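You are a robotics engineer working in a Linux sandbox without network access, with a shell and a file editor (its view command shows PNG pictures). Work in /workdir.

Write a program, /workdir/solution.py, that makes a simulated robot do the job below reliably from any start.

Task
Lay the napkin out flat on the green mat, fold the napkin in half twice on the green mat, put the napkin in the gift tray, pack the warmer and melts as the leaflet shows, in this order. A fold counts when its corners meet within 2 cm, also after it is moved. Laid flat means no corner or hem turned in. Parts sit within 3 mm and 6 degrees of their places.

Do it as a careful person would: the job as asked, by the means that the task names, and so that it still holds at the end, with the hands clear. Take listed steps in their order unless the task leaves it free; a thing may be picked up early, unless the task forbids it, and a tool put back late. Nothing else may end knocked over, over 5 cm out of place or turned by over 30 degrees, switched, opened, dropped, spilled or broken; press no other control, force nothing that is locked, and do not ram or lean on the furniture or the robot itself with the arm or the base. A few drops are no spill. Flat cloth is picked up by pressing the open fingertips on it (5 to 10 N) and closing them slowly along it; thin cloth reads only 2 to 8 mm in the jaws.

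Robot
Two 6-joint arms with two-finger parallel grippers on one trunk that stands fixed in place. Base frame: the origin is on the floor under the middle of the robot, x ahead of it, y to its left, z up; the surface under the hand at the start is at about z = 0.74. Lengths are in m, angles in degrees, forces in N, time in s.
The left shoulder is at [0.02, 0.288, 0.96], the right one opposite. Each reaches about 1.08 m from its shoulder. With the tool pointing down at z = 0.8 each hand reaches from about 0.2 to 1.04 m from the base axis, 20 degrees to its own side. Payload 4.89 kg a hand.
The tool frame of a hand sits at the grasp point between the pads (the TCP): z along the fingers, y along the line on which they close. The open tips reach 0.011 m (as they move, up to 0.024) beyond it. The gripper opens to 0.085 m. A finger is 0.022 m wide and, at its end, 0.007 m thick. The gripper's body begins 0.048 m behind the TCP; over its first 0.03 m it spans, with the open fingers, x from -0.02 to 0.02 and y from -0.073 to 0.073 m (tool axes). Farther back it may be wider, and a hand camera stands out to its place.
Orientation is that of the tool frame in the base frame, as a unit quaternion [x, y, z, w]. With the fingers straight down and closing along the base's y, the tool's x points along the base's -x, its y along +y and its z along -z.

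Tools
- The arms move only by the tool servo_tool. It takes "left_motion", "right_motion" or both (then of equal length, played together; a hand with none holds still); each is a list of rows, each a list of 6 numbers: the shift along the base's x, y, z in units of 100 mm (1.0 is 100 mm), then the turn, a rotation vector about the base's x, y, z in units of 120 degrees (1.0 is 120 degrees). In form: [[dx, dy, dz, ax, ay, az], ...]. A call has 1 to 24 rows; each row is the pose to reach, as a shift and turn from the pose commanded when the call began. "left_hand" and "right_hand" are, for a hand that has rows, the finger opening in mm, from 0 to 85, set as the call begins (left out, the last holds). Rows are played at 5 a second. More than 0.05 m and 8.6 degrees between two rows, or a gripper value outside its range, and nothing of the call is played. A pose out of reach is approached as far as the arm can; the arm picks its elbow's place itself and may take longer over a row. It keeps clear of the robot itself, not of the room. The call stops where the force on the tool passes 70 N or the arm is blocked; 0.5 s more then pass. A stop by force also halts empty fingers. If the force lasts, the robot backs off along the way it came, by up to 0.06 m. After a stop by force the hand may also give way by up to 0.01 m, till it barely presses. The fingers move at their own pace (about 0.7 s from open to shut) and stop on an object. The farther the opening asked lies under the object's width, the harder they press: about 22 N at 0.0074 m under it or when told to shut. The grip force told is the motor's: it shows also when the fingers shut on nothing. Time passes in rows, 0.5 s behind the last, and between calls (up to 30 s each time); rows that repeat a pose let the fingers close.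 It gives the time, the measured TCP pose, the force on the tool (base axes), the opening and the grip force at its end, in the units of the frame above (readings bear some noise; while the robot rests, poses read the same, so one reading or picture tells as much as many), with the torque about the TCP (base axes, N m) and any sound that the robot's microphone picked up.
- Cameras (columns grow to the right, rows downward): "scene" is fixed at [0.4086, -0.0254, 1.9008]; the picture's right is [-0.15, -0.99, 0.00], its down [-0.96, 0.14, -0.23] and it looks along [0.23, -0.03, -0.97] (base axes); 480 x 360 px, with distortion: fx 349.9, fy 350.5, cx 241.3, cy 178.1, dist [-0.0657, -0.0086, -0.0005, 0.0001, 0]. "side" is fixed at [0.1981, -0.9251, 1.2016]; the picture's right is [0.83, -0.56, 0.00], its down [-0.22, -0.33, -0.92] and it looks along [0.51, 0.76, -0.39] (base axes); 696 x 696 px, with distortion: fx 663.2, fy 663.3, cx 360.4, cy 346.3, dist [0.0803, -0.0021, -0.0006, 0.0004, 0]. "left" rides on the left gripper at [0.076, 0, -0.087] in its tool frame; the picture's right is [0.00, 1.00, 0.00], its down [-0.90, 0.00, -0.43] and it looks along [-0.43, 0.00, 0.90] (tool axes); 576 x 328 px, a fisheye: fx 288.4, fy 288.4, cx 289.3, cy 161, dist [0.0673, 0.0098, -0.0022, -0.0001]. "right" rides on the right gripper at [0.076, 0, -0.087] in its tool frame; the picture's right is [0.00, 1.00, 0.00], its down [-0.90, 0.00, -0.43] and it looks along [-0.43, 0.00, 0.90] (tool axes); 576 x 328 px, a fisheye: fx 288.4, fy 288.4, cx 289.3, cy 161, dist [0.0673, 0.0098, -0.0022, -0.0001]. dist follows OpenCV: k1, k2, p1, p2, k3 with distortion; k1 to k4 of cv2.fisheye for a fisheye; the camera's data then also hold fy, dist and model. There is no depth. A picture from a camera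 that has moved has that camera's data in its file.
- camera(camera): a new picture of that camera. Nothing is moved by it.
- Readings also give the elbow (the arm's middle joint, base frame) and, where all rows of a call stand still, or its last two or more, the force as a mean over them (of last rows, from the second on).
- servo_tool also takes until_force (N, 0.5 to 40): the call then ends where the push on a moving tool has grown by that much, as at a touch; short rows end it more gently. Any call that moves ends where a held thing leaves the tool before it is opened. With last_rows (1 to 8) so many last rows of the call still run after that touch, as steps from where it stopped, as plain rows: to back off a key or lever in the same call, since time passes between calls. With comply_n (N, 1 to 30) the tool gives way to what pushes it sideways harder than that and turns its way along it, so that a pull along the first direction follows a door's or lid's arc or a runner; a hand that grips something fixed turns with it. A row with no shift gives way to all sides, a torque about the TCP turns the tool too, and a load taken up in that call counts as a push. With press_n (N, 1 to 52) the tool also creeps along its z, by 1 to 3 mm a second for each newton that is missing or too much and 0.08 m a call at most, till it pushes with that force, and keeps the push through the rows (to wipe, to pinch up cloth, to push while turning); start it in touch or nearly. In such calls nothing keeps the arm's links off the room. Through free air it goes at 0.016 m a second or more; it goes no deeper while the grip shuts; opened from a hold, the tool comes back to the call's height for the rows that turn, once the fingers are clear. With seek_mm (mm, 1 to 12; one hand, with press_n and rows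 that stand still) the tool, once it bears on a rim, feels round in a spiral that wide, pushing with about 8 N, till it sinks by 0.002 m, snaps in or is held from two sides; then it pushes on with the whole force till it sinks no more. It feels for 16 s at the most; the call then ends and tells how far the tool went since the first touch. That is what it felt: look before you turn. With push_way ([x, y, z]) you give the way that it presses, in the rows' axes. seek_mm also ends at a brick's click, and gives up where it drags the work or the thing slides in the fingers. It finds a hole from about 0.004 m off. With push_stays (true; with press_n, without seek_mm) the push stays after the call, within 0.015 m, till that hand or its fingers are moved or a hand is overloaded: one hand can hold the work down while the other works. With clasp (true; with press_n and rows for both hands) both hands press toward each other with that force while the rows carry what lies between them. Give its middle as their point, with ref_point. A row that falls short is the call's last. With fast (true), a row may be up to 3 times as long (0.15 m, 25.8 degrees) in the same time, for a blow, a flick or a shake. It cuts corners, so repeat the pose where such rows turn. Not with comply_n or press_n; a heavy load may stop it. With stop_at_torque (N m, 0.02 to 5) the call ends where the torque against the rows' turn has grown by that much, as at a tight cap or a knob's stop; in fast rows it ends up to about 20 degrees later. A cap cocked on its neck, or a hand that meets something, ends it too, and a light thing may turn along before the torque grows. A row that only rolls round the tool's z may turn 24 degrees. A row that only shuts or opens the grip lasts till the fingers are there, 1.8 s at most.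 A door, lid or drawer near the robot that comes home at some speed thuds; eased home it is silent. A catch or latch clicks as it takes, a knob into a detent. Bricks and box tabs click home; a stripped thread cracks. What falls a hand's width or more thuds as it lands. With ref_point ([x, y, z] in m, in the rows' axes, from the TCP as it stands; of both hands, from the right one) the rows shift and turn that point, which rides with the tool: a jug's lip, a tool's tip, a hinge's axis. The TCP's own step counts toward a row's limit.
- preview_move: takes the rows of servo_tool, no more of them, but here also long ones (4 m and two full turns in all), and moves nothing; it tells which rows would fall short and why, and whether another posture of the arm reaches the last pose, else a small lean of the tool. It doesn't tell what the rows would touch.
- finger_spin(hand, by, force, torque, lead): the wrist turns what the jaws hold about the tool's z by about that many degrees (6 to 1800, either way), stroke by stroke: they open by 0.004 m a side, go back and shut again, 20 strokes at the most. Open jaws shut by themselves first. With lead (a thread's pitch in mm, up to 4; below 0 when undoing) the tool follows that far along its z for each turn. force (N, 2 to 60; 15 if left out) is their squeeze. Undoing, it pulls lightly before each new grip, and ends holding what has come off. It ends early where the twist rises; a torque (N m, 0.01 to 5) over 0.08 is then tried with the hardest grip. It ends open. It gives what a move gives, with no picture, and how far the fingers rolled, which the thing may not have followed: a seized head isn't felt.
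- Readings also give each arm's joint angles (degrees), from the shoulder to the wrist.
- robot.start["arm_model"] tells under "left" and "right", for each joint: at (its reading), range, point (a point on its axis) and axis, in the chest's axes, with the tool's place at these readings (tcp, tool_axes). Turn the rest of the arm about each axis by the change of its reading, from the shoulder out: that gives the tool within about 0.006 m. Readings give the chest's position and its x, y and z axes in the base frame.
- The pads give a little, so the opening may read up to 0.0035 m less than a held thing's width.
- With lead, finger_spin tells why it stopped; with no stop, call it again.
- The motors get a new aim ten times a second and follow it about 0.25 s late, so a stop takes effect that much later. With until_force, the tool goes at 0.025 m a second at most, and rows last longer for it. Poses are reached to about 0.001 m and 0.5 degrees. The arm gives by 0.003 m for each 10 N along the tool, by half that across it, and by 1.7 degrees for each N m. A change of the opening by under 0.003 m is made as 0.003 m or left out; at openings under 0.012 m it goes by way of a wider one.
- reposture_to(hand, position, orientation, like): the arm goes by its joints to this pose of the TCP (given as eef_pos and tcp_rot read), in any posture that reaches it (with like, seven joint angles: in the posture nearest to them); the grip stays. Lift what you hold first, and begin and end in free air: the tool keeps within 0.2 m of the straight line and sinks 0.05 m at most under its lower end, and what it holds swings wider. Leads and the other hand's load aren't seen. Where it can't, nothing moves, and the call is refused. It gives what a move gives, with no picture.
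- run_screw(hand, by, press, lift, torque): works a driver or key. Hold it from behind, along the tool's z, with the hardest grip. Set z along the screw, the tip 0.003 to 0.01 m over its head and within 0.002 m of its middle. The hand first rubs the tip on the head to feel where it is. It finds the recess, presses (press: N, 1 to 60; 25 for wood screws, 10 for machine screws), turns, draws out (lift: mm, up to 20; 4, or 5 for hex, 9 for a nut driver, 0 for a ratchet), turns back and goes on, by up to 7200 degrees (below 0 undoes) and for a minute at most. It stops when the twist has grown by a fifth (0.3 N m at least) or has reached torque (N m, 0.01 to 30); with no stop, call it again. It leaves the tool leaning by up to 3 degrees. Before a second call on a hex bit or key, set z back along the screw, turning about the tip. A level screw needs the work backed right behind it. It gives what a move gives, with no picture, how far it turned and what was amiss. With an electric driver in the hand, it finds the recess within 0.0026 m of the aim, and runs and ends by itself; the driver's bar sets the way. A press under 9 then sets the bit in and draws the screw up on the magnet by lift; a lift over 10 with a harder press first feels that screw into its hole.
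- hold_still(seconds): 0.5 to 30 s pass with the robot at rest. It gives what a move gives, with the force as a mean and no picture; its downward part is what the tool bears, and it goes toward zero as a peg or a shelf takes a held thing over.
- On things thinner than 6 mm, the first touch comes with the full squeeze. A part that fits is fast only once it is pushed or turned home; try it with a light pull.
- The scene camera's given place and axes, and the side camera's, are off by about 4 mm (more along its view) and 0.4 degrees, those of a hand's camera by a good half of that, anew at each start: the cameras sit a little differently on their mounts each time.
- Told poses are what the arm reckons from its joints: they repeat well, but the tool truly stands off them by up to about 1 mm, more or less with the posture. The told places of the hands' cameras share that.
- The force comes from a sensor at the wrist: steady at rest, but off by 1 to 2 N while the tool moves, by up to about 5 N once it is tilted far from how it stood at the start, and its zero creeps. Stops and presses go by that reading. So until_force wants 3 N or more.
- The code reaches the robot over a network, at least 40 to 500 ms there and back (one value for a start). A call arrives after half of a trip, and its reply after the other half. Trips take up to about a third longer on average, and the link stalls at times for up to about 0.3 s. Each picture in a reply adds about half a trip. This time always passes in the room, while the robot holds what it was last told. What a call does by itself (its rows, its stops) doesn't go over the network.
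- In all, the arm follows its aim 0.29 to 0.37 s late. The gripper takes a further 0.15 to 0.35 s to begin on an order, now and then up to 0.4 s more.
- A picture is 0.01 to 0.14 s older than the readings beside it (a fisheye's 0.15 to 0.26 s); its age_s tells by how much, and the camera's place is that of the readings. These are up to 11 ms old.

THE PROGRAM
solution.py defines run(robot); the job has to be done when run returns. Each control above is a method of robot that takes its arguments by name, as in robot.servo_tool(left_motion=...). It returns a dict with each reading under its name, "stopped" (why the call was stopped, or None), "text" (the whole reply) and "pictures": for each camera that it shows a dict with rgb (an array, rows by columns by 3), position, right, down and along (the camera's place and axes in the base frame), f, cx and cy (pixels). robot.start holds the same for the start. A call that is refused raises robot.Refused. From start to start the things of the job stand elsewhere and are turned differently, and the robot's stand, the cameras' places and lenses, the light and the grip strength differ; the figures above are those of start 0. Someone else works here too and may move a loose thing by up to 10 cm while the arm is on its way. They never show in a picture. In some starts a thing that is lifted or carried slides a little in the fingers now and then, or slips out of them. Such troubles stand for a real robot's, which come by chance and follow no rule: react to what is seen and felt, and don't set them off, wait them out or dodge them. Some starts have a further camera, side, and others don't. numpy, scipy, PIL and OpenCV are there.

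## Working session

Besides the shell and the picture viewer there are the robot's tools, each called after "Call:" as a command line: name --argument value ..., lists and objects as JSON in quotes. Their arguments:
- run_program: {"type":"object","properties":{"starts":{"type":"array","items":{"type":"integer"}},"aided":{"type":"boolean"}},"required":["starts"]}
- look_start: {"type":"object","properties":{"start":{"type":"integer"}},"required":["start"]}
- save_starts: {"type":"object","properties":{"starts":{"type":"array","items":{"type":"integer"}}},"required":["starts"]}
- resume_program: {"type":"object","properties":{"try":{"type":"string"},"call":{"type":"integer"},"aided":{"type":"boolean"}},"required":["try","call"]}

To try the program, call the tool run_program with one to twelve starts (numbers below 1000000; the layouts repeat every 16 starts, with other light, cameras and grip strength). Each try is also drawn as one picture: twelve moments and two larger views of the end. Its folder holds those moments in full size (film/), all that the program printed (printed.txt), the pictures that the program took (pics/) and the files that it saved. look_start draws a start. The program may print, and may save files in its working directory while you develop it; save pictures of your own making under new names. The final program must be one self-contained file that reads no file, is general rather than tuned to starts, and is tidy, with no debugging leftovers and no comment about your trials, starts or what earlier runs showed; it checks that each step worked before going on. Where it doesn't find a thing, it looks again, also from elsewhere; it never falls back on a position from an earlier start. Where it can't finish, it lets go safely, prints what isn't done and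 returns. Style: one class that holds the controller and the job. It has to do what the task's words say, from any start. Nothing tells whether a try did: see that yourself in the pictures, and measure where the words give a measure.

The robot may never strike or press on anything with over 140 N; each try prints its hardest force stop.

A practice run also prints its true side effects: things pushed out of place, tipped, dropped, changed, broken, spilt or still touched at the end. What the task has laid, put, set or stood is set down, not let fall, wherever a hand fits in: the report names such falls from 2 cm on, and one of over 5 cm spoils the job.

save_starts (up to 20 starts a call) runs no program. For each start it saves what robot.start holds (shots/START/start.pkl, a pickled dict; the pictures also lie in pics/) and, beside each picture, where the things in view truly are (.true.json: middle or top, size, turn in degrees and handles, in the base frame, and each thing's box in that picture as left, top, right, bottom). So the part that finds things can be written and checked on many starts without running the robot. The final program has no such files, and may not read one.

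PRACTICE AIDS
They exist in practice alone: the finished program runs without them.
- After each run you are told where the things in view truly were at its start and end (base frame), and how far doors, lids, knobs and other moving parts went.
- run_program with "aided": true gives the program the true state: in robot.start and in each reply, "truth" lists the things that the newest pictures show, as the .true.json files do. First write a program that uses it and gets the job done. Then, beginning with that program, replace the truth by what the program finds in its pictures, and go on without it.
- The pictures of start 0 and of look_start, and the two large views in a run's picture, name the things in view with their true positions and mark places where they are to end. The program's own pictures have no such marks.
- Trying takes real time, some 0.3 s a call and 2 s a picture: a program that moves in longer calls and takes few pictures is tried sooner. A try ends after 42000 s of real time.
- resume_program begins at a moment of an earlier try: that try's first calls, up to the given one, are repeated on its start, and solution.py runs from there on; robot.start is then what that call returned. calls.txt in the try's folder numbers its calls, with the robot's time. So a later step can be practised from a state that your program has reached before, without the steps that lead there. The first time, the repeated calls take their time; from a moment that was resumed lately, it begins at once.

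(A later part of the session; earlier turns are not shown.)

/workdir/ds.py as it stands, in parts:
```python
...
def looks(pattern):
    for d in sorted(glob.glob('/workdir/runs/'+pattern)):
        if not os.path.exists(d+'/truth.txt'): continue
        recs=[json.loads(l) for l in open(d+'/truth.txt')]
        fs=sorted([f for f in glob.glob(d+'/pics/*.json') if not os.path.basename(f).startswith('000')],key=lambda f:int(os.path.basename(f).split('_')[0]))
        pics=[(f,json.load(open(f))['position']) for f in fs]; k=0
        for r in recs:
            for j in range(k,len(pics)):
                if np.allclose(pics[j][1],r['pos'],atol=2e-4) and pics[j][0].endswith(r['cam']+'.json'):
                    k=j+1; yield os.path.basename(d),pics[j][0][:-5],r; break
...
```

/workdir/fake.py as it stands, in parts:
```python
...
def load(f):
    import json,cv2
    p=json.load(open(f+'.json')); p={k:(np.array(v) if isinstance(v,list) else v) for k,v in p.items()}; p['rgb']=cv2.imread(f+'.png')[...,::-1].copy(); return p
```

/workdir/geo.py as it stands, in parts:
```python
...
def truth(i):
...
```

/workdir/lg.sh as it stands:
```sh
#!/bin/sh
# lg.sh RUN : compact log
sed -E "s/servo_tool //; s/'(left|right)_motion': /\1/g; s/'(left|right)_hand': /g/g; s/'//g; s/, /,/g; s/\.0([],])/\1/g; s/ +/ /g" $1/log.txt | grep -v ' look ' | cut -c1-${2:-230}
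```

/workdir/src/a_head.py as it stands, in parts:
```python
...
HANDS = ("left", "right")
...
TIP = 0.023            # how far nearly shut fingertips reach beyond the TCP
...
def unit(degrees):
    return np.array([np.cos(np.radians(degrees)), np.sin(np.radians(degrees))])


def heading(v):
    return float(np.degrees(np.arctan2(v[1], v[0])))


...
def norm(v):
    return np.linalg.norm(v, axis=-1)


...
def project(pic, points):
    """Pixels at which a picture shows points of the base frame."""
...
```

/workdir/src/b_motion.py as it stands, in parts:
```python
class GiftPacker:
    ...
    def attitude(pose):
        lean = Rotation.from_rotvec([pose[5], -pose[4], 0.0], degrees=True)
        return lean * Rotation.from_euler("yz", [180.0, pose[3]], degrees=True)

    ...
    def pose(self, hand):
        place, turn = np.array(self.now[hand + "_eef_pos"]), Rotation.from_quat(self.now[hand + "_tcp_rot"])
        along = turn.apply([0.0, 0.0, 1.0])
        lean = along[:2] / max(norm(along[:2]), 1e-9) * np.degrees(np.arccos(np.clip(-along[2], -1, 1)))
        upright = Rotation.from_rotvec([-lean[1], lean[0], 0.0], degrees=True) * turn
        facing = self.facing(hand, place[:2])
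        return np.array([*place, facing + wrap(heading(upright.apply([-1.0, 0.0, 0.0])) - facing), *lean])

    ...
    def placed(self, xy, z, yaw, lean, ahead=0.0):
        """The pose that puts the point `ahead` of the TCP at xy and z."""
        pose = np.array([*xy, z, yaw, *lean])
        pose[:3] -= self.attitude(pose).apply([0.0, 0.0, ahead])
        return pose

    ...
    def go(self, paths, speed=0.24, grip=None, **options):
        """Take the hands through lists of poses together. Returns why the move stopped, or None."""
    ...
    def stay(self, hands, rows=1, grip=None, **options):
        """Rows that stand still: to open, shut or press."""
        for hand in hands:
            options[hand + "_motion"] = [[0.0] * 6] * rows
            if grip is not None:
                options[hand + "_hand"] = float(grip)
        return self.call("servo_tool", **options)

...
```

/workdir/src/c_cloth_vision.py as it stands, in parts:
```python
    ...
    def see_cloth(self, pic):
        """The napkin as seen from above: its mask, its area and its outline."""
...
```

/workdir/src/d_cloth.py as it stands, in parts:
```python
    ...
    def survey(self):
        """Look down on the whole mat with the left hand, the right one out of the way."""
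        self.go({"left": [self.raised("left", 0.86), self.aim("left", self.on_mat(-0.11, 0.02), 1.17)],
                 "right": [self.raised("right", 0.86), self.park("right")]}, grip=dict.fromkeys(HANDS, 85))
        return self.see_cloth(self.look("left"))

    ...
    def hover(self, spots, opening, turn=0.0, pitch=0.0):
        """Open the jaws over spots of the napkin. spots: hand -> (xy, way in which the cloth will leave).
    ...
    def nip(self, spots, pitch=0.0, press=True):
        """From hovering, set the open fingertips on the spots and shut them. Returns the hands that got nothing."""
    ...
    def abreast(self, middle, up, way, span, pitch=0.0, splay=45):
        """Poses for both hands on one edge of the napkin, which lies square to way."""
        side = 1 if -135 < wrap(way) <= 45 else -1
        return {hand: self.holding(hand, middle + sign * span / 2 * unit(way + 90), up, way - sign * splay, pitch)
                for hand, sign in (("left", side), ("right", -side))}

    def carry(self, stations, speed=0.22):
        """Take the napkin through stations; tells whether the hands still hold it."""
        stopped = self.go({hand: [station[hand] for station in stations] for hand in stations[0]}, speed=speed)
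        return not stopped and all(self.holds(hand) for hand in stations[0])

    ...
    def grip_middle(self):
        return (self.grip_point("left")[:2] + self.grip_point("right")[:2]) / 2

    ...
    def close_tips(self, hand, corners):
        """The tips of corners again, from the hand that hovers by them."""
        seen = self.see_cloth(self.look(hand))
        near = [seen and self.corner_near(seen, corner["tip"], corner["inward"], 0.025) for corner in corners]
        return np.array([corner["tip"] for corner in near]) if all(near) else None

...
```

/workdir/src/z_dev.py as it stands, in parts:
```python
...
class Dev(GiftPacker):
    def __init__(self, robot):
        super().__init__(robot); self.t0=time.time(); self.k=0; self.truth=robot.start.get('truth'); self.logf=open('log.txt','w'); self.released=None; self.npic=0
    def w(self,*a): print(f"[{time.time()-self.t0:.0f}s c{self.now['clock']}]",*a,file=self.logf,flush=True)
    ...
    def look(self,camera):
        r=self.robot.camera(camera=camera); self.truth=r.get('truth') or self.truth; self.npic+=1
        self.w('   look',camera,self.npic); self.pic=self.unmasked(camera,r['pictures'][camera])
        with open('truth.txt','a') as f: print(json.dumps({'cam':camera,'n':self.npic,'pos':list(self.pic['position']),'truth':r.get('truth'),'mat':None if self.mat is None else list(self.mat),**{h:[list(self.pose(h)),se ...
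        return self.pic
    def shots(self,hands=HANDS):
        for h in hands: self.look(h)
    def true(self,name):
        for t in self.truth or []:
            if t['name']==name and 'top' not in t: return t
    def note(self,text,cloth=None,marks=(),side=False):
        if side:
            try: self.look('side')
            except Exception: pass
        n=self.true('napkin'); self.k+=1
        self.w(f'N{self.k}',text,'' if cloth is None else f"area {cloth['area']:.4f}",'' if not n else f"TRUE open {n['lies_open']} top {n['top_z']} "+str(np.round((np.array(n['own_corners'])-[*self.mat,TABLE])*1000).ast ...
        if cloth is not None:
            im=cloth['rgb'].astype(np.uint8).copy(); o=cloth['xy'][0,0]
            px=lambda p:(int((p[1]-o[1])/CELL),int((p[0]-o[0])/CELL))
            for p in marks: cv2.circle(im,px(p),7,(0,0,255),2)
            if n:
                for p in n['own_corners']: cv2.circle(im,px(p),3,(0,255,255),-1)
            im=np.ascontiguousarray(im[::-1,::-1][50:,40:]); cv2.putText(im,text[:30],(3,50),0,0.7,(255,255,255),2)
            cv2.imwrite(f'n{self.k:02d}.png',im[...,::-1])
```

```bash
cd /workdir; ./lg.sh runs/011_start11 260 | tail -40 | sed 's/^\[[0-9]*s //'; ls runs/011_start11 runs/011_start11/film runs/011_start11/pics; cat runs/011_start11/printed.txt | tail
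```

```text
c48.3] {press_n: 6,left1,g0.0} |l [0.666,0.102,0.7652][-147,0,-0] F[1.5,0.7,5.7] w0.0015 g2.4
c51] {left12} STOP stopped in row 10 (left hand): the held thing left the tool; the commanded pose is now the measured one |l [0.652,0.1072,1.1265][-147,-0,-0] F[0.2,-0.7,0] w0.0 g22.2
c51] TEXT stopped in row 10 (left hand): the held thing left the tool; the commanded pose is now the measured one
c51] N5 abandon TRUE open 0.43 top 0.778 [[-17,-6,1],[-101,-64,2],[40,-69,1],[252,133,15]]
c52.9] {left1,g36,right1,g36.0} |l [0.652,0.1072,1.1265][-147,-0,-0] F[0.5,-0.4,0.2] w0.036 g0.0 |r [0.5721,-0.2925,1.0006][0,-0,-0] F[0.2,-0.4,-0.7] w0.0365 g0.1
c54.2] {left1,right1} |l [0.652,0.1072,1.1265][-147,-0,-0] F[0.4,-0.2,0.3] w0.036 g0.0 |r [0.5721,-0.2925,1.0005][0,-0,-0] F[0,-0.5,-0.4] w0.0365 g0.0
c59.2] {left20,g85,right20,g85.0} |l [0.6319,0.168,1.1696][0,0,0] F[0.7,-0.6,0.4] w0.0853 g0.1 |r [0.5724,-0.2923,0.9996][0,-0,-0] F[0.1,-0.7,-0.3] w0.0853 g0.1
c59.2] N6 flat 0 4.3 2.2 2.7 2.3 [407 205 293 30] 0.057 area 0.0485 TRUE open 0.44 top 0.78 [[-66,-91,1],[-177,-116,1],[26,-148,1],[140,136,14]]
c59.2] N7 tip area 0.0485 TRUE open 0.44 top 0.78 [[-66,-91,1],[-177,-116,1],[26,-148,1],[140,136,14]]
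c65.2] {left21,g38.0} |l [0.5884,0.0457,0.8381][-153,0,-0] F[1,-0.2,-0.3] w0.038 g0.1
c67.5] {left4} |l [0.5919,0.0467,0.7679][-152,-0,0] F[0.7,-0.5,0.3] w0.038 g0.0
c69] {press_n: 6,left3} |l [0.5922,0.0463,0.7639][-152,-0,0] F[-0.1,0,5.3] w0.038 g0.4
c75] {press_n: 6,left1,g0.0} |l [0.5919,0.0462,0.7653][-152,-0,0] F[0.7,0.1,5.8] w0.0 g0.0
c77.2] {left1,g36.0} |l [0.5919,0.0462,0.7655][-152,-0,0] F[0.3,-0.3,0.4] w0.036 g0.1
c78.8] {left3} |l [0.5918,0.0472,0.8466][-152,-0,0] F[0.5,-0.4,-0.4] w0.036 g0.0
c80.5] {left1,g38.0} |l [0.5883,0.0452,0.8385][-152,0,0] F[0.3,0,0.3] w0.0387 g0.0
c82.9] {left4} |l [0.5969,0.0626,0.7675][-152,0,-0] F[0.2,-0.1,0.5] w0.0387 g0.0
c85.3] {press_n: 6,left3} |l [0.5974,0.0624,0.764][-152,0,-0] F[0.6,0.1,6.5] w0.0372 g0.8
c91.3] {press_n: 6,left1,g0.0} |l [0.5972,0.0624,0.7656][-152,-0,-0] F[0.8,0.5,4.9] w0.0027 g4.5
c94.6] {left12} |l [0.6413,0.1083,1.2312][-152,-0,0] F[0.4,0.5,-1.1] w0.0015 g39.2
c98.6] {left15} |l [0.4767,0.0685,1.2325][-39,-0,0] F[0.3,0.5,0.5] w0.0015 g39.1
c102.3] {left14} |l [0.3921,0.0477,0.9723][20,-0,0] F[1.2,0.1,0] w0.0015 g38.5
c106.8] {left17} |l [0.9706,0.2691,0.7781][20,4,-1] F[0.8,-0.2,0.5] w0.0015 g38.9
c110.2] {right8,g85.0} |r [0.5519,0.0272,1.0197][30,-0,0] F[-0.3,-0.3,-0.4] w0.0853 g0.1
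c110.2] N8 trail L=0.399 area 0.0437 TRUE open 0.39 top 0.777 [[-50,78,1],[249,128,24],[-41,32,1],[-139,-41,12]]
c112.5] {left1,g36.0} |l [0.9707,0.2689,0.7782][20,4,-1] F[0.4,-0.2,0.5] w0.0365 g0.0
c114] {left2} |l [0.9703,0.2689,0.8505][20,6,-1] F[0.8,0.2,0.8] w0.0365 g0.1
c117.4] {right8} |r [0.5722,-0.2909,1.0001][0,-0,-0] F[-0.3,-0.4,0.3] w0.0853 g0.1
c117.4] N9 tip area 0.0437 TRUE open 0.39 top 0.777 [[-50,78,1],[249,128,24],[-41,32,1],[-139,-41,12]]
c122.9] {left23,g38.0} |l [0.6307,0.1211,0.8373][-154,0,-0] F[0.7,0.2,0] w0.0365 g0.0
c125.2] {left4} |l [0.6229,0.1218,0.7682][-154,-0,-0] F[1,0.2,0.7] w0.0365 g0.0
c126.8] {press_n: 6,left3} |l [0.6233,0.1218,0.764][-154,-0,-0] F[-0.9,0.8,6] w0.0367 g0.3
c129.4] {press_n: 6,left1,g0.0} |l [0.624,0.1213,0.7653][-154,-0,-0] F[1.5,0.5,4.3] w0.0013 g39.2
c132.8] {left12} |l [0.6414,0.1085,1.2311][-154,0,-0] F[0.5,-0.4,-0.1] w0.0008 g38.6
c136.1] {left15} STOP stopped in row 12 (left hand): the held thing left the tool; the commanded pose is now the measured one |l [0.5137,0.0775,1.2306][-64,-0,0] F[1.4,0,-0.2] w0.0 g30.3
c136.1] TEXT stopped in row 12 (left hand): the held thing left the tool; the commanded pose is now the measured one
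c136.1] N10 abandon TRUE open 0.39 top 0.778 [[-50,78,1],[240,133,33],[-41,32,1],[-139,-41,12]]
c137.9] {left1,g36,right1,g36.0} |l [0.5137,0.0776,1.2309][-65,-0,-0] F[1.2,0.5,-0.4] w0.036 g0.1 |r [0.5722,-0.291,1.0002][0,0,-0] F[0,-0.4,0.2] w0.0365 g0.0
c139] {left1,right1} |l [0.5137,0.0776,1.2309][-65,-0,-0] F[1.1,0.3,-0.3] w0.036 g0.1 |r [0.5722,-0.291,1.0002][0,0,-0] F[-0.2,-0.5,0.4] w0.0365 g0.0
c142] {left10,g85,right10,g85.0} |l [0.6325,0.1684,1.17][0,-0,0] F[0.9,-0.1,-0.4] w0.0853 g0.0 |r [0.572,-0.2925,1.0002][-0,0,0] F[0.7,-0.3,-0.1] w0.0848 g0.1
runs/011_start11:
calls.txt
film
film.png
log.txt
n01.png
n02.png
n03.png
n04.png
n06.png
n07.png
n08.png
n09.png
pics
printed.txt
solution.py
truth.txt

runs/011_start11/film:
00_0s.png
01_12s.png
02_26s.png
03_32s.png
04_48s.png
05_60s.png
06_75s.png
07_91s.png
08_107s.png
09_113s.png
10_129s.png
11_143s.png

runs/011_start11/pics:
000_left.json
000_left.png
000_right.json
000_right.png
000_scene.json
000_scene.png
000_side.json
000_side.png
002_left.json
002_left.png
005_left.json
005_left.png
017_right.json
017_right.png
024_left.json
024_left.png
034_left.json
034_left.png
038_left.json
038_left.png
047_left.json
047_left.png
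059_right.json
059_right.png
066_left.json
066_left.png
077_left.json
077_left.png
```

```bash
cd /workdir; cat crop.py strip.py lg.sh; cat > tail_notes.py <<'E'
import sys,glob,cv2,numpy as np,re,json
out=sys.argv[1]; keys=sys.argv[2].split(','); rows=[]
for d in sys.argv[3:]:
    row=[]
    for key in keys:
        m=[re.search(r' N(\d+) ',l) for l in open(d+'/log.txt') if re.search(r' N\d+ '+key,l)]
        im=cv2.imread(f"{d}/n{int(m[-1].group(1)):02d}.png") if m else None
        row.append(np.zeros((351,375,3),np.uint8) if im is None else cv2.resize(im,(375,351)))
    rows.append(np.vstack(row))
cv2.imwrite(out,np.hstack(rows))
E
python tail_notes.py v/a.png 'flat 1,fold1,fold2' runs/011_start{1,2,3,4,10}
```

```text
#!/usr/bin/env python3
# crop.py OUT cols x y z half_m size pic... : crops of pictures round a base-frame point
import sys,cv2,numpy as np,fake,solution as S
out,cols=sys.argv[1],int(sys.argv[2]); P=np.array([float(v) for v in sys.argv[3:6]]); half=float(sys.argv[6]); size=int(sys.argv[7]); ims=[]
for f in sys.argv[8:]:
    p=fake.load(f[:-4]); u=S.project(p,P); h=half*p['f']/np.linalg.norm(P-p['position']); k=size/2/h
    im=cv2.warpAffine(p['rgb'][...,::-1].copy(),np.array([[k,0,size/2-k*u[0]],[0,k,size/2-k*u[1]]]),(size,size),flags=cv2.INTER_CUBIC)
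    cv2.putText(im,f.split('/')[-3].replace('_start',':')+' '+f.split('/')[-1][:-4],(2,14),0,0.5,(0,255,255),1); ims.append(im)
while len(ims)%cols: ims.append(ims[0]*0)
cv2.imwrite(out,np.vstack([np.hstack(ims[k:k+cols]) for k in range(0,len(ims),cols)]))
#!/usr/bin/env python3
# strip.py OUT scale rundir...  : one row per run of its nNN.png notes
import sys,glob,cv2,numpy as np
out,sc=sys.argv[1],float(sys.argv[2]); rows=[]
for d in sys.argv[3:]:
    ims=[]
    for f in sorted(glob.glob(d+'/n[0-9]*.png')):
        im=cv2.imread(f); im=cv2.resize(im,None,fx=sc,fy=sc,interpolation=cv2.INTER_AREA)
        cv2.putText(im,d.split('start')[-1]+':'+f.split('/')[-1][1:-4],(2,12),0,0.45,(0,255,255),1); ims.append(im)
    if not ims: continue
    h=max(i.shape[0] for i in ims); ims=[np.pad(i,((0,h-i.shape[0]),(0,0),(0,0))) for i in ims]
    n=max(1,1950//ims[0].shape[1])
    for k in range(0,len(ims),n): rows.append(np.hstack(ims[k:k+n]))
w=max(r.shape[1] for r in rows)
cv2.imwrite(out,np.vstack([np.pad(r,((0,2),(0,w-r.shape[1]),(0,0))) for r in rows]))
#!/bin/sh
# lg.sh RUN : compact log
sed -E "s/servo_tool //; s/'(left|right)_motion': /\1/g; s/'(left|right)_hand': /g/g; s/'//g; s/, /,/g; s/\.0([],])/\1/g; s/ +/ /g" $1/log.txt | grep -v ' look ' | cut -c1-${2:-230}
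```

View /workdir/v/a.png

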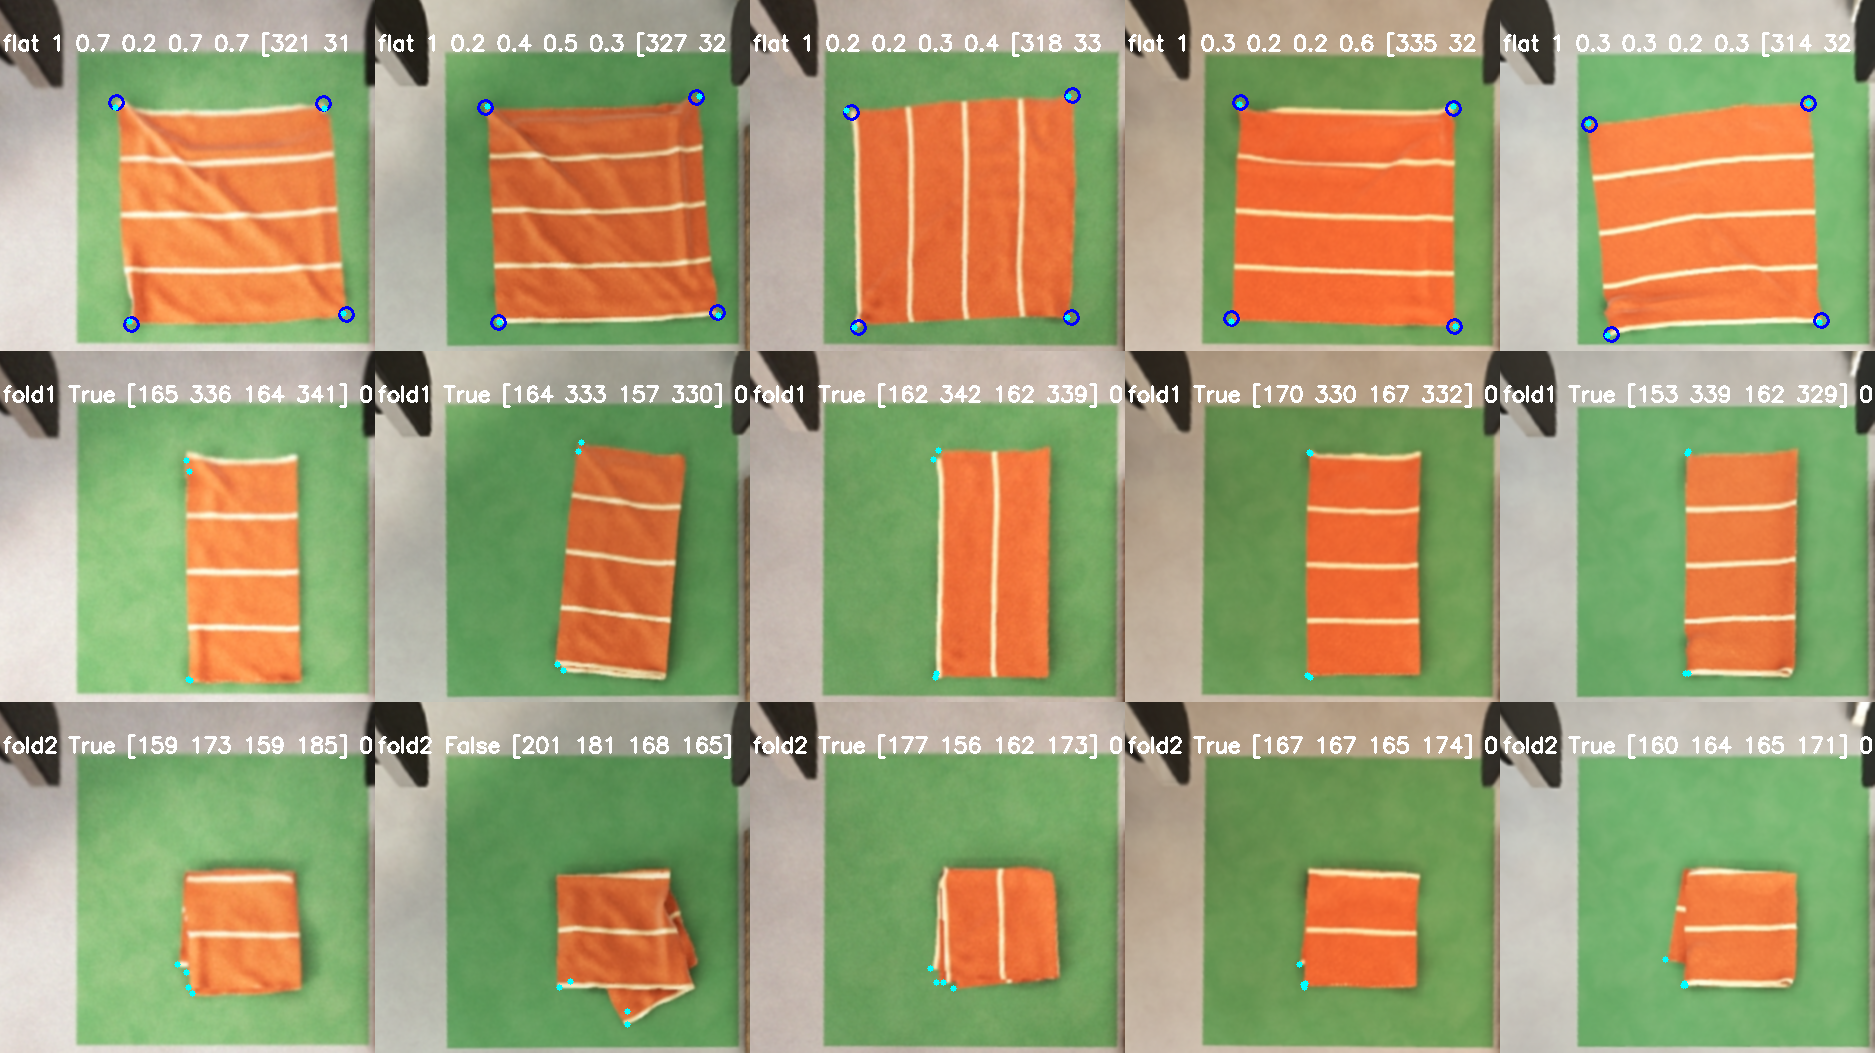

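```bash
cd /workdir; cat > sidecrop.py <<'E'
import sys,glob,json,cv2,numpy as np,fake,solution as S
# sidecrop.py OUT cols size half index runs... : crop of the index-th side picture round the true napkin
out,cols,size,half,idx=sys.argv[1],int(sys.argv[2]),int(sys.argv[3]),float(sys.argv[4]),sys.argv[5]; ims=[]
for k in idx.split(','):
  for d in sys.argv[6:]:
    recs=[json.loads(l) for l in open(d+'/truth.txt')]; recs=[r for r in recs if r['cam']=='side']
    files=sorted(f for f in glob.glob(d+'/pics/*_side.png') if '000_' not in f)
    r,f=recs[int(k)],files[int(k)]; n=[t for t in r['truth'] if t['name']=='napkin' and 'top' not in t][0]
    C=np.array(n['own_corners']); P=C.mean(0); P[2]=(P[2]+n['top_z'])/2
    p=fake.load(f[:-4]); u=S.project(p,P); h=half*p['f']/np.linalg.norm(P-p['position']); s=size/2/h
    im=cv2.warpAffine(p['rgb'][...,::-1].copy(),np.array([[s,0,size/2-s*u[0]],[0,s,size/2-s*u[1]]]),(size,size),flags=cv2.INTER_CUBIC)
    for j,c in enumerate(S.project(p,C)): q=((c-u)*s+size/2).astype(int); cv2.circle(im,tuple(q.tolist()),2,(255,255,0),-1)
    cv2.putText(im,d.split('/')[-1].replace('_start',':'),(2,14),0,0.5,(0,255,255),1); ims.append(im)
while len(ims)%cols: ims.append(ims[0]*0)
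cv2.imwrite(out,np.vstack([np.hstack(ims[k:k+cols]) for k in range(0,len(ims),cols)]))
E
python sidecrop.py v/a.png 4 460 0.14 -2 runs/011_start{1,2,3,4,6,7,8,9}
```

```text
(no output)
```

View /workdir/v/a.png

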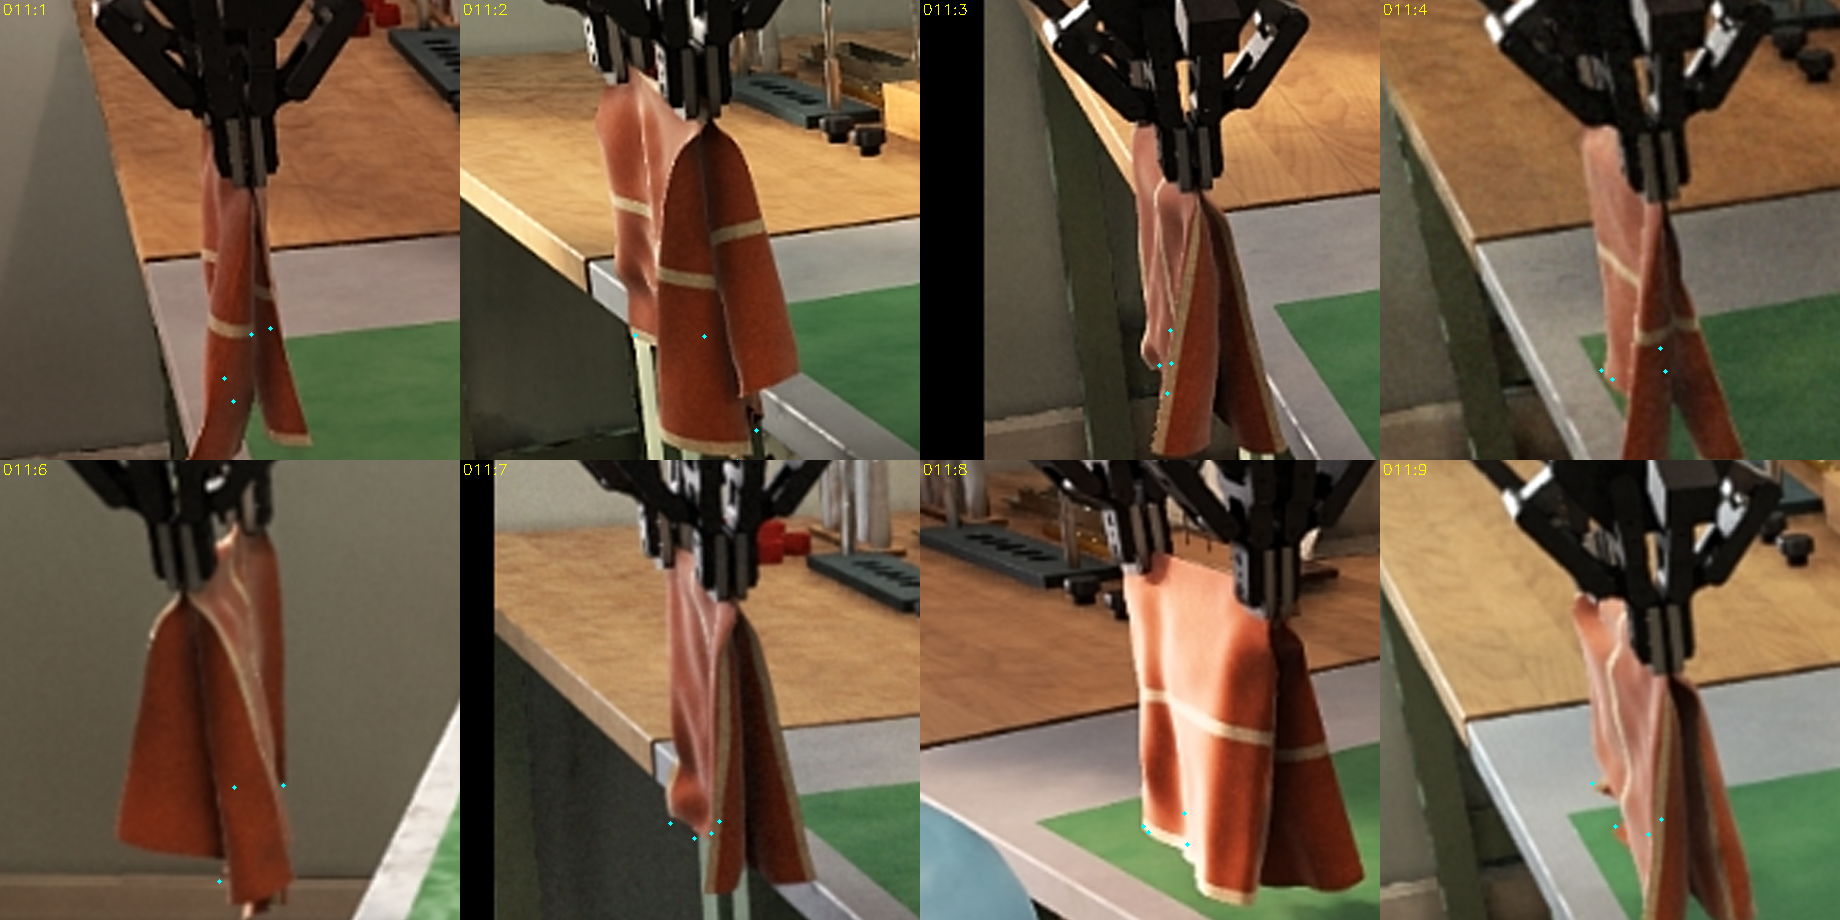

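```bash
cd /workdir; python - <<'E'
import json,glob,numpy as np
for i in range(16):
    f=glob.glob(f'shots/{i}/**/*scene*.true.json',recursive=True)[0]
    t=json.load(open(f)); t=t if isinstance(t,list) else t.get('things',t)
    m=[x for x in t if 'mat' in x['name']][0]
    p=np.array((m.get('top') or m.get('middle'))[:2])
    print(i,p,'R %.3f L %.3f'%(np.linalg.norm(p-[.06,-.42]),np.linalg.norm(p-[.06,.42])))
recs=[json.loads(l) for l in open('runs/011_start8/truth.txt')]
for t in recs[-1]['truth']:
    print(json.dumps(t)[:420])
E
ls old; for i in 8 10 3 7; do grep -n "" runs/011_start$i/calls.txt | sed -n '1,3p'; done; sed -n '30,75p' runs/011_start8/calls.txt | cut -c1-110
```

```text
0 [0.698 0.098] R 0.822 L 0.715
1 [0.798 0.148] R 0.931 L 0.787
2 [0.748 0.148] R 0.892 L 0.740
3 [0.648 0.098] R 0.784 L 0.670
4 [0.748 0.298] R 0.994 L 0.699
5 [0.798 0.248] R 0.995 L 0.758
6 [0.748 0.298] R 0.994 L 0.699
7 [0.698 0.148] R 0.854 L 0.694
8 [0.648 0.148] R 0.818 L 0.648
9 [0.798 0.248] R 0.995 L 0.758
10 [0.748 0.148] R 0.892 L 0.740
11 [0.748 0.148] R 0.892 L 0.740
12 [0.598 0.248] R 0.858 L 0.565
13 [0.648 0.248] R 0.890 L 0.613
14 [0.698 0.248] R 0.924 L 0.661
15 [0.798 0.148] R 0.931 L 0.787
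{"name": "napkin", "centre": [0.54, -0.206, 0.761], "corners": [[0.462, -0.123, 0.762], [0.46, -0.292, 0.761], [0.625, -0.291, 0.768], [0.628, -0.124, 0.769]], "top_z": 0.775, "own_corners": [[0.462, -0.123, 0.762], [0.459, -0.137, 0.761], [0.462, -0.126, 0.759], [0.464, -0.123, 0.763]], "lies_open": 0.26}
{"name": "green mat", "top": [0.648, 0.148, 0.74], "size": [0.44, 0.44], "yaw": -90.0}
{"name": "gift tray", "top": [0.535, -0.207, 0.758], "size": [0.208, 0.208], "yaw": -90.0}
{"name": "beeswax tealight", "centre": [0.489, -0.377, 0.764], "size": [0.038, 0.038, 0.024], "yaw": -90.0, "tilt": 0, "foot_top_z": [0.752, 0.776]}
{"name": "melt warmer", "centre": [0.691, -0.377, 0.781], "size": [0.058, 0.058, 0.058], "yaw": -73.0, "tilt": 0, "foot_top_z": [0.752, 0.81]}
{"name": "warmer dish", "centre": [0.72, -0.478, 0.762], "size": [0.058, 0.058, 0.021], "yaw": 21.0, "tilt": 0, "foot_top_z": [0.752, 0.773]}
{"name": "pink wax melt", "centre": [0.574, -0.464, 0.762], "size": [0.03, 0.03, 0.021], "yaw": 95.0, "tilt": 0, "foot_top_z": [0.752, 0.773]}
{"name": "green wax melt", "centre": [0.602, -0.396, 0.762], "size": [0.03, 0.03, 0.021], "yaw": -163.0, "tilt": 0, "foot_top_z": [0.752, 0.773]}
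{"name": "orange wax melt", "centre": [0.509, -0.512, 0.762], "size": [0.03, 0.03, 0.021], "yaw": -90.0, "tilt": 0, "foot_top_z": [0.752, 0.773]}
{"name": "purple wax melt", "centre": [0.521, -0.449, 0.762], "size": [0.03, 0.03, 0.021], "yaw": 180.0, "tilt": 0, "foot_top_z": [0.752, 0.773]}
{"name": "red wax melt", "centre": [0.423, -0.405, 0.762], "size": [0.03, 0.03, 0.021], "yaw": 90.0, "tilt": 0, "foot_top_z": [0.752, 0.773]}
{"name": "gift tray", "centre": [0.582, -0.207, 0.765], "size": [0.222, 0.317, 0.026], "yaw": -90.0, "tilt": 0, "foot_top_z": [0.752, 0.778]}
{"name": "gift board", "centre": [0.586, -0.322, 0.746], "size": [0.48, 0.335, 0.012], "yaw": -90.0, "tilt": 0, "foot_top_z": [0.74, 0.752]}
{"name": "gift leaflet", "centre": [0.929, -0.262, 0.873], "size": [0.42, 0.193, 0.265], "yaw": -107.0, "tilt": 0, "foot_top_z": [0.74, 1.005]}
a_head.py
b_motion.py
c_cloth_vision.py
d_cloth.py
run1.py
run2.py
src_008
x_common.py
z_dev.py
1:1 1.7 s servo_tool
2:2 1.9 s camera
3:3 6.1 s servo_tool
1:1 1.7 s servo_tool
2:2 1.8 s camera
3:3 5.7 s servo_tool
1:1 1.8 s servo_tool
2:2 1.9 s camera
3:3 4.9 s servo_tool
1:1 1.6 s servo_tool
2:2 1.7 s camera
3:3 4.7 s servo_tool
30 66.1 s servo_tool
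31 67.2 s servo_tool
32 67.5 s camera
33 69.7 s servo_tool
34 73.0 s servo_tool
35 74.5 s servo_tool
36 76.0 s servo_tool
37 77.8 s servo_tool
38 79.2 s servo_tool
39 81.9 s servo_tool
40 82.2 s camera
41 85.7 s servo_tool
42 85.9 s camera
43 86.3 s camera
44 88.1 s servo_tool
45 89.6 s servo_tool
46 95.5 s servo_tool
47 98.6 s servo_tool
48 99.7 s servo_tool
49 100.8 s servo_tool
50 101.9 s servo_tool
51 102.1 s camera
52 105.5 s servo_tool
53 107.0 s servo_tool
54 109.3 s servo_tool
55 112.4 s servo_tool
56 112.7 s camera
57 116.3 s servo_tool
58 116.6 s camera
59 117.1 s camera
60 119.0 s servo_tool
61 120.5 s servo_tool
62 122.0 s servo_tool
63 127.9 s servo_tool
64 131.6 s servo_tool
65 132.7 s servo_tool
66 133.8 s servo_tool
67 134.0 s camera
68 137.5 s servo_tool
69 139.0 s servo_tool
70 140.9 s servo_tool
71 144.4 s servo_tool
72 144.7 s camera
73 148.3 s servo_tool
74 148.6 s camera
75 149.0 s camera
```

```bash
cd /workdir; cat src/run3.py mk.sh; ./lg.sh runs/011_start8 | sed 's/^\[[0-9]*s //' | grep -E 'press_n|g0' | tail -8 | cut -c1-210;  for i in 2 6 10 3; do ./lg.sh runs/011_start$i | sed 's/^\[[0-9]*s //' | grep -E 'press_n' | tail -2 | cut -c1-210; done
```

```text
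def run(robot):
    c=Dev(robot)
    c.mat=np.array([0.798,0.148]); c.PRESS_OFF=False
    cloth=c.survey(); c.note('flat',cloth)
    for step in (0,1,2):
        ok=c.fold(cloth,step==1) if step<2 else c.stow(cloth)
        if not ok:
            c.note('FAILED',side=True); c.shots(); return
        if step<2:
            cloth=c.survey(); c.note(f'fold{step+1}',cloth)
    c.go({h:c.raised(h,0.88) for h in HANDS})
    c.go({'left':c.park('left'),'right':c.aim('right',c.on_mat(-0.14,-0.355),0.98)},grip={'right':85}); c.look('right'); c.note('end')
#!/bin/sh
cd /workdir; cat src/a_head.py src/b_motion.py src/c_cloth_vision.py src/d_cloth.py src/z_dev.py src/x_common.py src/$1.py > solution.py; python3 -c "import ast;ast.parse(open('solution.py').read())"
c140.9] {left5,right5} |l [0.6663,0.1902,0.8638][-90,0,-8] F[0.4,-0.6,-0.5] w0.0243 g0.0 |r [0.666,0.0493,0.8645][90,0,8] F[-0.2,0.1,-0.5] w0.0239 g0.0
c144.4] {left13,g85,right13,g85.0} |l [0.5362,0.1696,1.1703][-0,0,0] F[0,-0.3,-0.5] w0.0851 g0.1 |r [0.4756,-0.2894,0.9994][0,0,0] F[-0.7,0,-0.3] w0.0851 g0.1
c148.3] {left13,g50,right13,g50.0} |l [0.6671,0.19,0.839][-89,-0,-8] F[-0.3,-0.7,0] w0.0505 g0.1 |r [0.6706,0.0481,0.8396][91,0,8] F[-0.7,0.1,-0.2] w0.0505 g0.0
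c151] {left4,right4} |l [0.6586,0.1897,0.7738][-89,0,-8] F[0.1,-0.2,0.5] w0.0505 g0.0 |r [0.6621,0.0554,0.7735][91,-0,8] F[-0.3,-0.2,-0.7] w0.0505 g0.1
c153.1] {left1,g0,right1,g0.0} |l [0.6586,0.1897,0.7742][-89,1,-8] F[0.1,-0.8,1.6] w0.0027 g34.0 |r [0.662,0.0553,0.7733][91,-0,8] F[-0.3,0,-0.6] w0.0027 g34.6
c164.2] {left1,g24,right1,g24.0} |l [0.5995,-0.1396,0.7982][-90,0,-8] F[-0.2,-0.3,0.4] w0.0236 g0.1 |r [0.599,-0.274,0.7982][90,-0,8] F[-0.8,-0.1,0.1] w0.0239 g0.1
c165.5] {left2,right2} |l [0.5992,-0.1395,0.8497][-90,0,-8] F[-0.4,-0.7,-0.3] w0.0236 g0.2 |r [0.5991,-0.2742,0.8503][90,0,8] F[-0.2,0.1,-0.6] w0.0239 g0.1
c169.2] {left14,right14,g85.0} |l [0.5256,0.42,1.0002][0,0,-0] F[-0.6,-0.7,-0.4] w0.0236 g0.1 |r [0.506,-0.2054,0.9808][-0,0,-0] F[-0.8,-0.3,-0.4] w0.0851 g0.0
c304.2] {press_n: 6,left3,right3} |l [0.7426,0.1665,0.7647][-96,-1,-8] F[-1.1,0.6,8] w0.0449 g1.0 |r [0.7299,0.0397,0.7644][84,1,8] F[-0.3,-1.5,5.6] w0.044 g1.4
c309.8] {press_n: 6,left1,g0,right1,g0.0} |l [0.7424,0.1666,0.7669][-96,-1,-8] F[-1.2,0.2,5.6] w0.0024 g4.2 |r [0.7297,0.0397,0.7667][84,1,8] F[1.3,0.2,5.9] w0.0036 g4.0
c220.3] {press_n: 6,left3,right3} |l [0.722,0.3321,0.7648][-92,-0,-8] F[-0.2,-0.5,7.9] w0.0447 g1.2 |r [0.7189,0.2036,0.7642][88,0,8] F[1.7,-1.2,7.2] w0.0447 g0.9
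c226.1] {press_n: 6,left1,g0,right1,g0.0} |l [0.7219,0.3319,0.7667][-92,0,-8] F[0.6,-0.6,5.6] w0.0025 g2.3 |r [0.719,0.2036,0.7666][88,0,8] F[0.8,0.7,6.3] w0.0032 g10.5
c110] {press_n: 6,left3,right3} |l [0.7254,0.1795,0.764][-91,-0,-8] F[0.4,-0.4,5.4] w0.0445 g0.7 |r [0.7237,0.0543,0.763][89,0,8] F[0.5,-0.6,5.5] w0.0447 g0.9
c115.6] {press_n: 6,left1,g0,right1,g0.0} |l [0.7257,0.1793,0.7662][-91,-0,-8] F[-0.6,-0.3,5.9] w0.0047 g4.5 |r [0.7242,0.0546,0.7653][89,-0,8] F[0.7,0.6,4.8] w0.0031 g11.3
c163.1] {press_n: 6,left3,right3} |l [0.6209,0.1262,0.7648][-91,-0,-8] F[-1.7,0.9,5.1] w0.0441 g0.8 |r [0.6186,0.0004,0.7642][89,0,8] F[-0.5,-0.7,6.3] w0.0447 g0.9
c168.8] {press_n: 6,left1,g0,right1,g0.0} |l [0.6213,0.1258,0.7672][-91,-0,-8] F[-0.6,-1.8,4.9] w0.0041 g4.0 |r [0.6188,0.0008,0.7666][89,1,8] F[0.9,1.8,5.6] w0.0029 g17.2
```

```bash
cd /workdir; cat > src/run5.py <<'E'

def run(robot):
    c=Dev(robot)
    c.mat=np.array([0.648,0.148])
    cloth=c.see_cloth(c.look('left')); c.note('fold1',cloth)
    corners=c.corners(cloth)   # near-left, near-right, far-right, far-left
    tips=np.array([k['tip'] for k in corners]); c.w(np.round((tips-c.mat)*1000))
    OPEN,OUT,SIDE,PITCH=36,0.004,0.014,8
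    way=heading(tips[0]-tips[3])   # far -> near
    def spots(l,r):
        line=heading(r-l); u=unit(line-90); d=OPEN/2000-OUT
        return {'left':(l+d*u+SIDE*unit(line),line),'right':(r+d*u-SIDE*unit(line),line+180)}
    c.hover(spots(tips[3],tips[2]),OPEN,pitch=PITCH)
    l=c.close_tips('left',[corners[3]])[0]; r=c.close_tips('right',[corners[2]])[0]; c.w('tips',np.round((np.array([l,r])-c.mat)*1000))
    S=spots(l,r)
    c.nip(S,PITCH); c.shots(); c.note('pinched',side=True)
    start,span=c.grip_middle(),c.span()
    L=(l-tips[0])@unit(way+180); held=OPEN/1000-OUT
    goal=start+(L-(OPEN/2000-OUT)-held)*unit(way)
    def at(share,up,lean=0.0):
        P=c.abreast(start+share*(goal-start),up,way+180,span,PITCH,splay=90)
        out={}
        for h,p in P.items():
            tip=p[:3]+c.attitude(p).apply([0,0,TIP]); out[h]=c.placed(tip[:2],tip[2],p[3],p[4:]+lean*unit(way+180),TIP)
        return out
    c.twist={h:S[h][1]-c.pose(h)[3] for h in HANDS}
    c.w('goal',goal-c.mat,L)
    c.carry([at(0.04,0.03),at(0.25,0.08),at(0.5,0.1)],0.12); c.shots(); c.note('apex',side=True)
    c.carry([at(0.75,0.075,15),at(0.93,0.035,25),at(1.0,0.015,25)],0.12); c.shots(); c.note('down',side=True)
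    c.stay(HANDS,grip=20); c.shots(); c.note('opened',side=True)
    c.go({h:[at(1.1,0.035,25)[h],at(1.25,0.08,15)[h]] for h in HANDS},0.1); c.shots(); c.note('released',side=True)
    cloth=c.survey(); c.note('fold2',cloth)
E
./mk.sh run5
```

```text
(no output)
```

Call:
resume_program --try "011_start8" --call 55 --aided true

```text
start 8: the program ran to its end; ended at 140 s after 28 calls; force stops 0; side effects: none; picture: runs/012_start8/film.png
truly, at the start (base frame, m): napkin middle [0.666, 0.094, 0.764], its own corners [[0.575, 0.089, 0.742], [0.624, -0.003, 0.741], [0.619, 0.026, 0.744], [0.714, 0.221, 0.754]], 21% lying open; green mat top [0.648, 0.148, 0.74], turned -90.0 degrees; gift tray top [0.535, -0.207, 0.758], turned -90.0 degrees; beeswax tealight middle [0.488, -0.377, 0.764], turned -90.0 degrees; melt warmer middle [0.691, -0.377, 0.781], turned -73.0 degrees; warmer dish middle [0.72, -0.478, 0.762], turned 21.0 degrees; pink wax melt middle [0.574, -0.464, 0.762], turned 95.0 degrees; green wax melt middle [0.602, -0.396, 0.762], turned -163.0 degrees; orange wax melt middle [0.509, -0.512, 0.762], turned -90.0 degrees; purple wax melt middle [0.521, -0.449, 0.762], turned 180.0 degrees; red wax melt middle [0.423, -0.405, 0.762], turned 90.0 degrees; gift tray middle [0.582, -0.207, 0.765], turned -90.0 degrees; gift board middle [0.586, -0.322, 0.746], turned -90.0 degrees; gift leaflet middle [0.929, -0.262, 0.873], turned -107.0 degrees
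truly, at the end (base frame, m): napkin middle [0.552, 0.118, 0.744], its own corners [[0.472, 0.196, 0.742], [0.6, 0.103, 0.747], [0.482, 0.203, 0.758], [0.472, 0.2, 0.744]], 25% lying open; green mat top [0.648, 0.148, 0.74], turned -90.0 degrees; gift tray top [0.535, -0.207, 0.758], turned -90.0 degrees; beeswax tealight middle [0.488, -0.377, 0.764], turned -90.0 degrees; melt warmer middle [0.691, -0.377, 0.781], turned -73.0 degrees; warmer dish middle [0.72, -0.478, 0.762], turned 21.0 degrees; pink wax melt middle [0.574, -0.464, 0.762], turned 95.0 degrees; green wax melt middle [0.602, -0.396, 0.762], turned -163.0 degrees; orange wax melt middle [0.509, -0.512, 0.762], turned -90.0 degrees; purple wax melt middle [0.521, -0.449, 0.762], turned 180.0 degrees; red wax melt middle [0.423, -0.405, 0.762], turned 90.0 degrees; gift board middle [0.586, -0.322, 0.746], turned -90.0 degrees; gift tray middle [0.582, -0.207, 0.765], turned -90.0 degrees
```

```bash
cd /workdir; ./lg.sh runs/012_start8 | sed 's/^\[[0-9]*s //' | cut -c1-200; cat > tipcrop.py <<'E'
import sys,glob,cv2,numpy as np
# tipcrop.py OUT run [first] : lower middle of hand pictures, one row a hand
out,d=sys.argv[1],sys.argv[2]; first=int(sys.argv[3]) if len(sys.argv)>3 else 0; n=int(sys.argv[4]) if len(sys.argv)>4 else 5; rows=[]
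for h in ('left','right'):
    fs=[f for f in sorted(glob.glob(f'{d}/pics/*_{h}.png')) if int(f.split('/')[-1][:3])>=first][:n]
    ims=[]
    for f in fs:
        im=cv2.resize(cv2.imread(f)[98:,174:404],(380,380),interpolation=cv2.INTER_CUBIC); cv2.putText(im,f.split('/')[-1][:-4],(2,14),0,0.5,(0,255,255),1); ims.append(im)
    while len(ims)<n: ims.append(np.zeros((380,380,3),np.uint8))
    rows.append(np.hstack(ims))
cv2.imwrite(out,np.vstack(rows))
E
ls runs/012_start8/pics | grep png | tr '\n' ' '
```

```text
c112.4] N1 fold1 area 0.0576 TRUE open 0.5 top 0.753 [[-188,52,4],[144,52,1],[142,59,1],[-188,56,5]]
c112.4] [[-191. 51.]
 [-190. -112.]
 [ 149. -108.]
 [ 137. 56.]]
c116.3] {left13,g36,right13,g36.0} |l [0.7725,0.1924,0.839][-85,1,-8] F[-0.6,-0.8,-0.2] w0.0365 g0.0 |r [0.7824,0.0511,0.8399][94,-1,8] F[-0.7,-0.1,-0.2] w0.0361 g0.0
c116.3] tips [[ 139. 60.]
 [ 146. -103.]]
c119] {left4,right4} |l [0.7734,0.1971,0.7688][-87,0,-8] F[-0.1,-0.7,0.6] w0.0365 g0.0 |r [0.7805,0.055,0.7693][93,-0,8] F[-0.4,0.1,-0.6] w0.0361 g0.0
c120.5] {press_n: 6,left3,right3} |l [0.7736,0.1963,0.7651][-87,0,-8] F[-1.2,0.5,5.9] w0.0369 g1.0 |r [0.7808,0.0554,0.7652][93,-0,8] F[-0.9,-0.9,6.3] w0.0361 g0.8
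c122.2] {press_n: 6,left1,g0,right1,g0.0} |l [0.7743,0.1963,0.7664][-87,0,-8] F[0.3,-0.3,6.3] w0.0019 g33.6 |r [0.7813,0.0559,0.7662][93,-0,8] F[-1.1,0.2,6.9] w0.003 g33.5
c122.2] N2 pinched TRUE open 0.49 top 0.76 [[-175,48,4],[155,49,1],[126,58,2],[-174,52,6]]
c122.2] goal [-0.15422236 -0.02580544] 0.33009231780506676
c125.9] {left9,right9} |l [0.634,0.1944,0.8616][-89,0,-8] F[1,-0.5,0.4] w0.0019 g33.7 |r [0.6352,0.0538,0.8599][91,0,8] F[-0.3,0.2,-0.6] w0.003 g34.1
c125.9] N3 apex TRUE open 0.33 top 0.854 [[-175,48,4],[39,-44,1],[-14,57,97],[-175,52,5]]
c129.7] {left9,right9} |l [0.4829,0.192,0.7771][-89,25,-8] F[0.5,-0.3,1.4] w0.0019 g34.0 |r [0.486,0.0519,0.7778][91,25,8] F[-0.4,0.9,0.8] w0.0027 g33.9
c129.7] N4 down TRUE open 0.25 top 0.769 [[-176,48,4],[-46,-44,9],[-155,54,15],[-176,53,5]]
c132.2] {left1,g20,right1,g20.0} |l [0.483,0.192,0.7772][-89,25,-8] F[0.8,-0.3,1.2] w0.0201 g0.2 |r [0.486,0.0519,0.7777][91,25,8] F[-0.6,0.9,0.6] w0.0201 g0.0
c132.2] N5 opened TRUE open 0.25 top 0.767 [[-176,48,4],[-48,-44,7],[-153,55,21],[-176,53,5]]
c135.3] {left6,right6} |l [0.4153,0.1919,0.8433][-90,15,-8] F[0.5,-0.4,0.3] w0.0201 g0.1 |r [0.417,0.0502,0.8431][91,15,8] F[-0.2,-0.1,-0.3] w0.0201 g0.1
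c135.3] N6 released TRUE open 0.25 top 0.76 [[-176,48,2],[-48,-45,7],[-166,55,18],[-176,52,4]]
c139.9] {left13,g85,right13,g85.0} |l [0.5383,0.1678,1.1699][0,0,-0] F[-0.5,-1.2,-0.4] w0.0851 g0.0 |r [0.4784,-0.2916,1.0001][-0,0,0] F[-0.9,0.1,-0.1] w0.0851 g0.0
c139.9] N7 fold2 area 0.0292 TRUE open 0.25 top 0.76 [[-176,48,2],[-48,-45,7],[-166,55,18],[-176,52,4]]
074_left.png 077_left.png 078_right.png 082_left.png 083_right.png 085_side.png 087_left.png 088_right.png 089_side.png 092_left.png 093_right.png 094_side.png 096_left.png 097_right.png 098_side.png 100_left.png 101_right.png 102_side.png 105_left.png 
```

```bash
cd /workdir; python tipcrop.py v/a.png runs/012_start8 80 5
```

```text
(no output)
```

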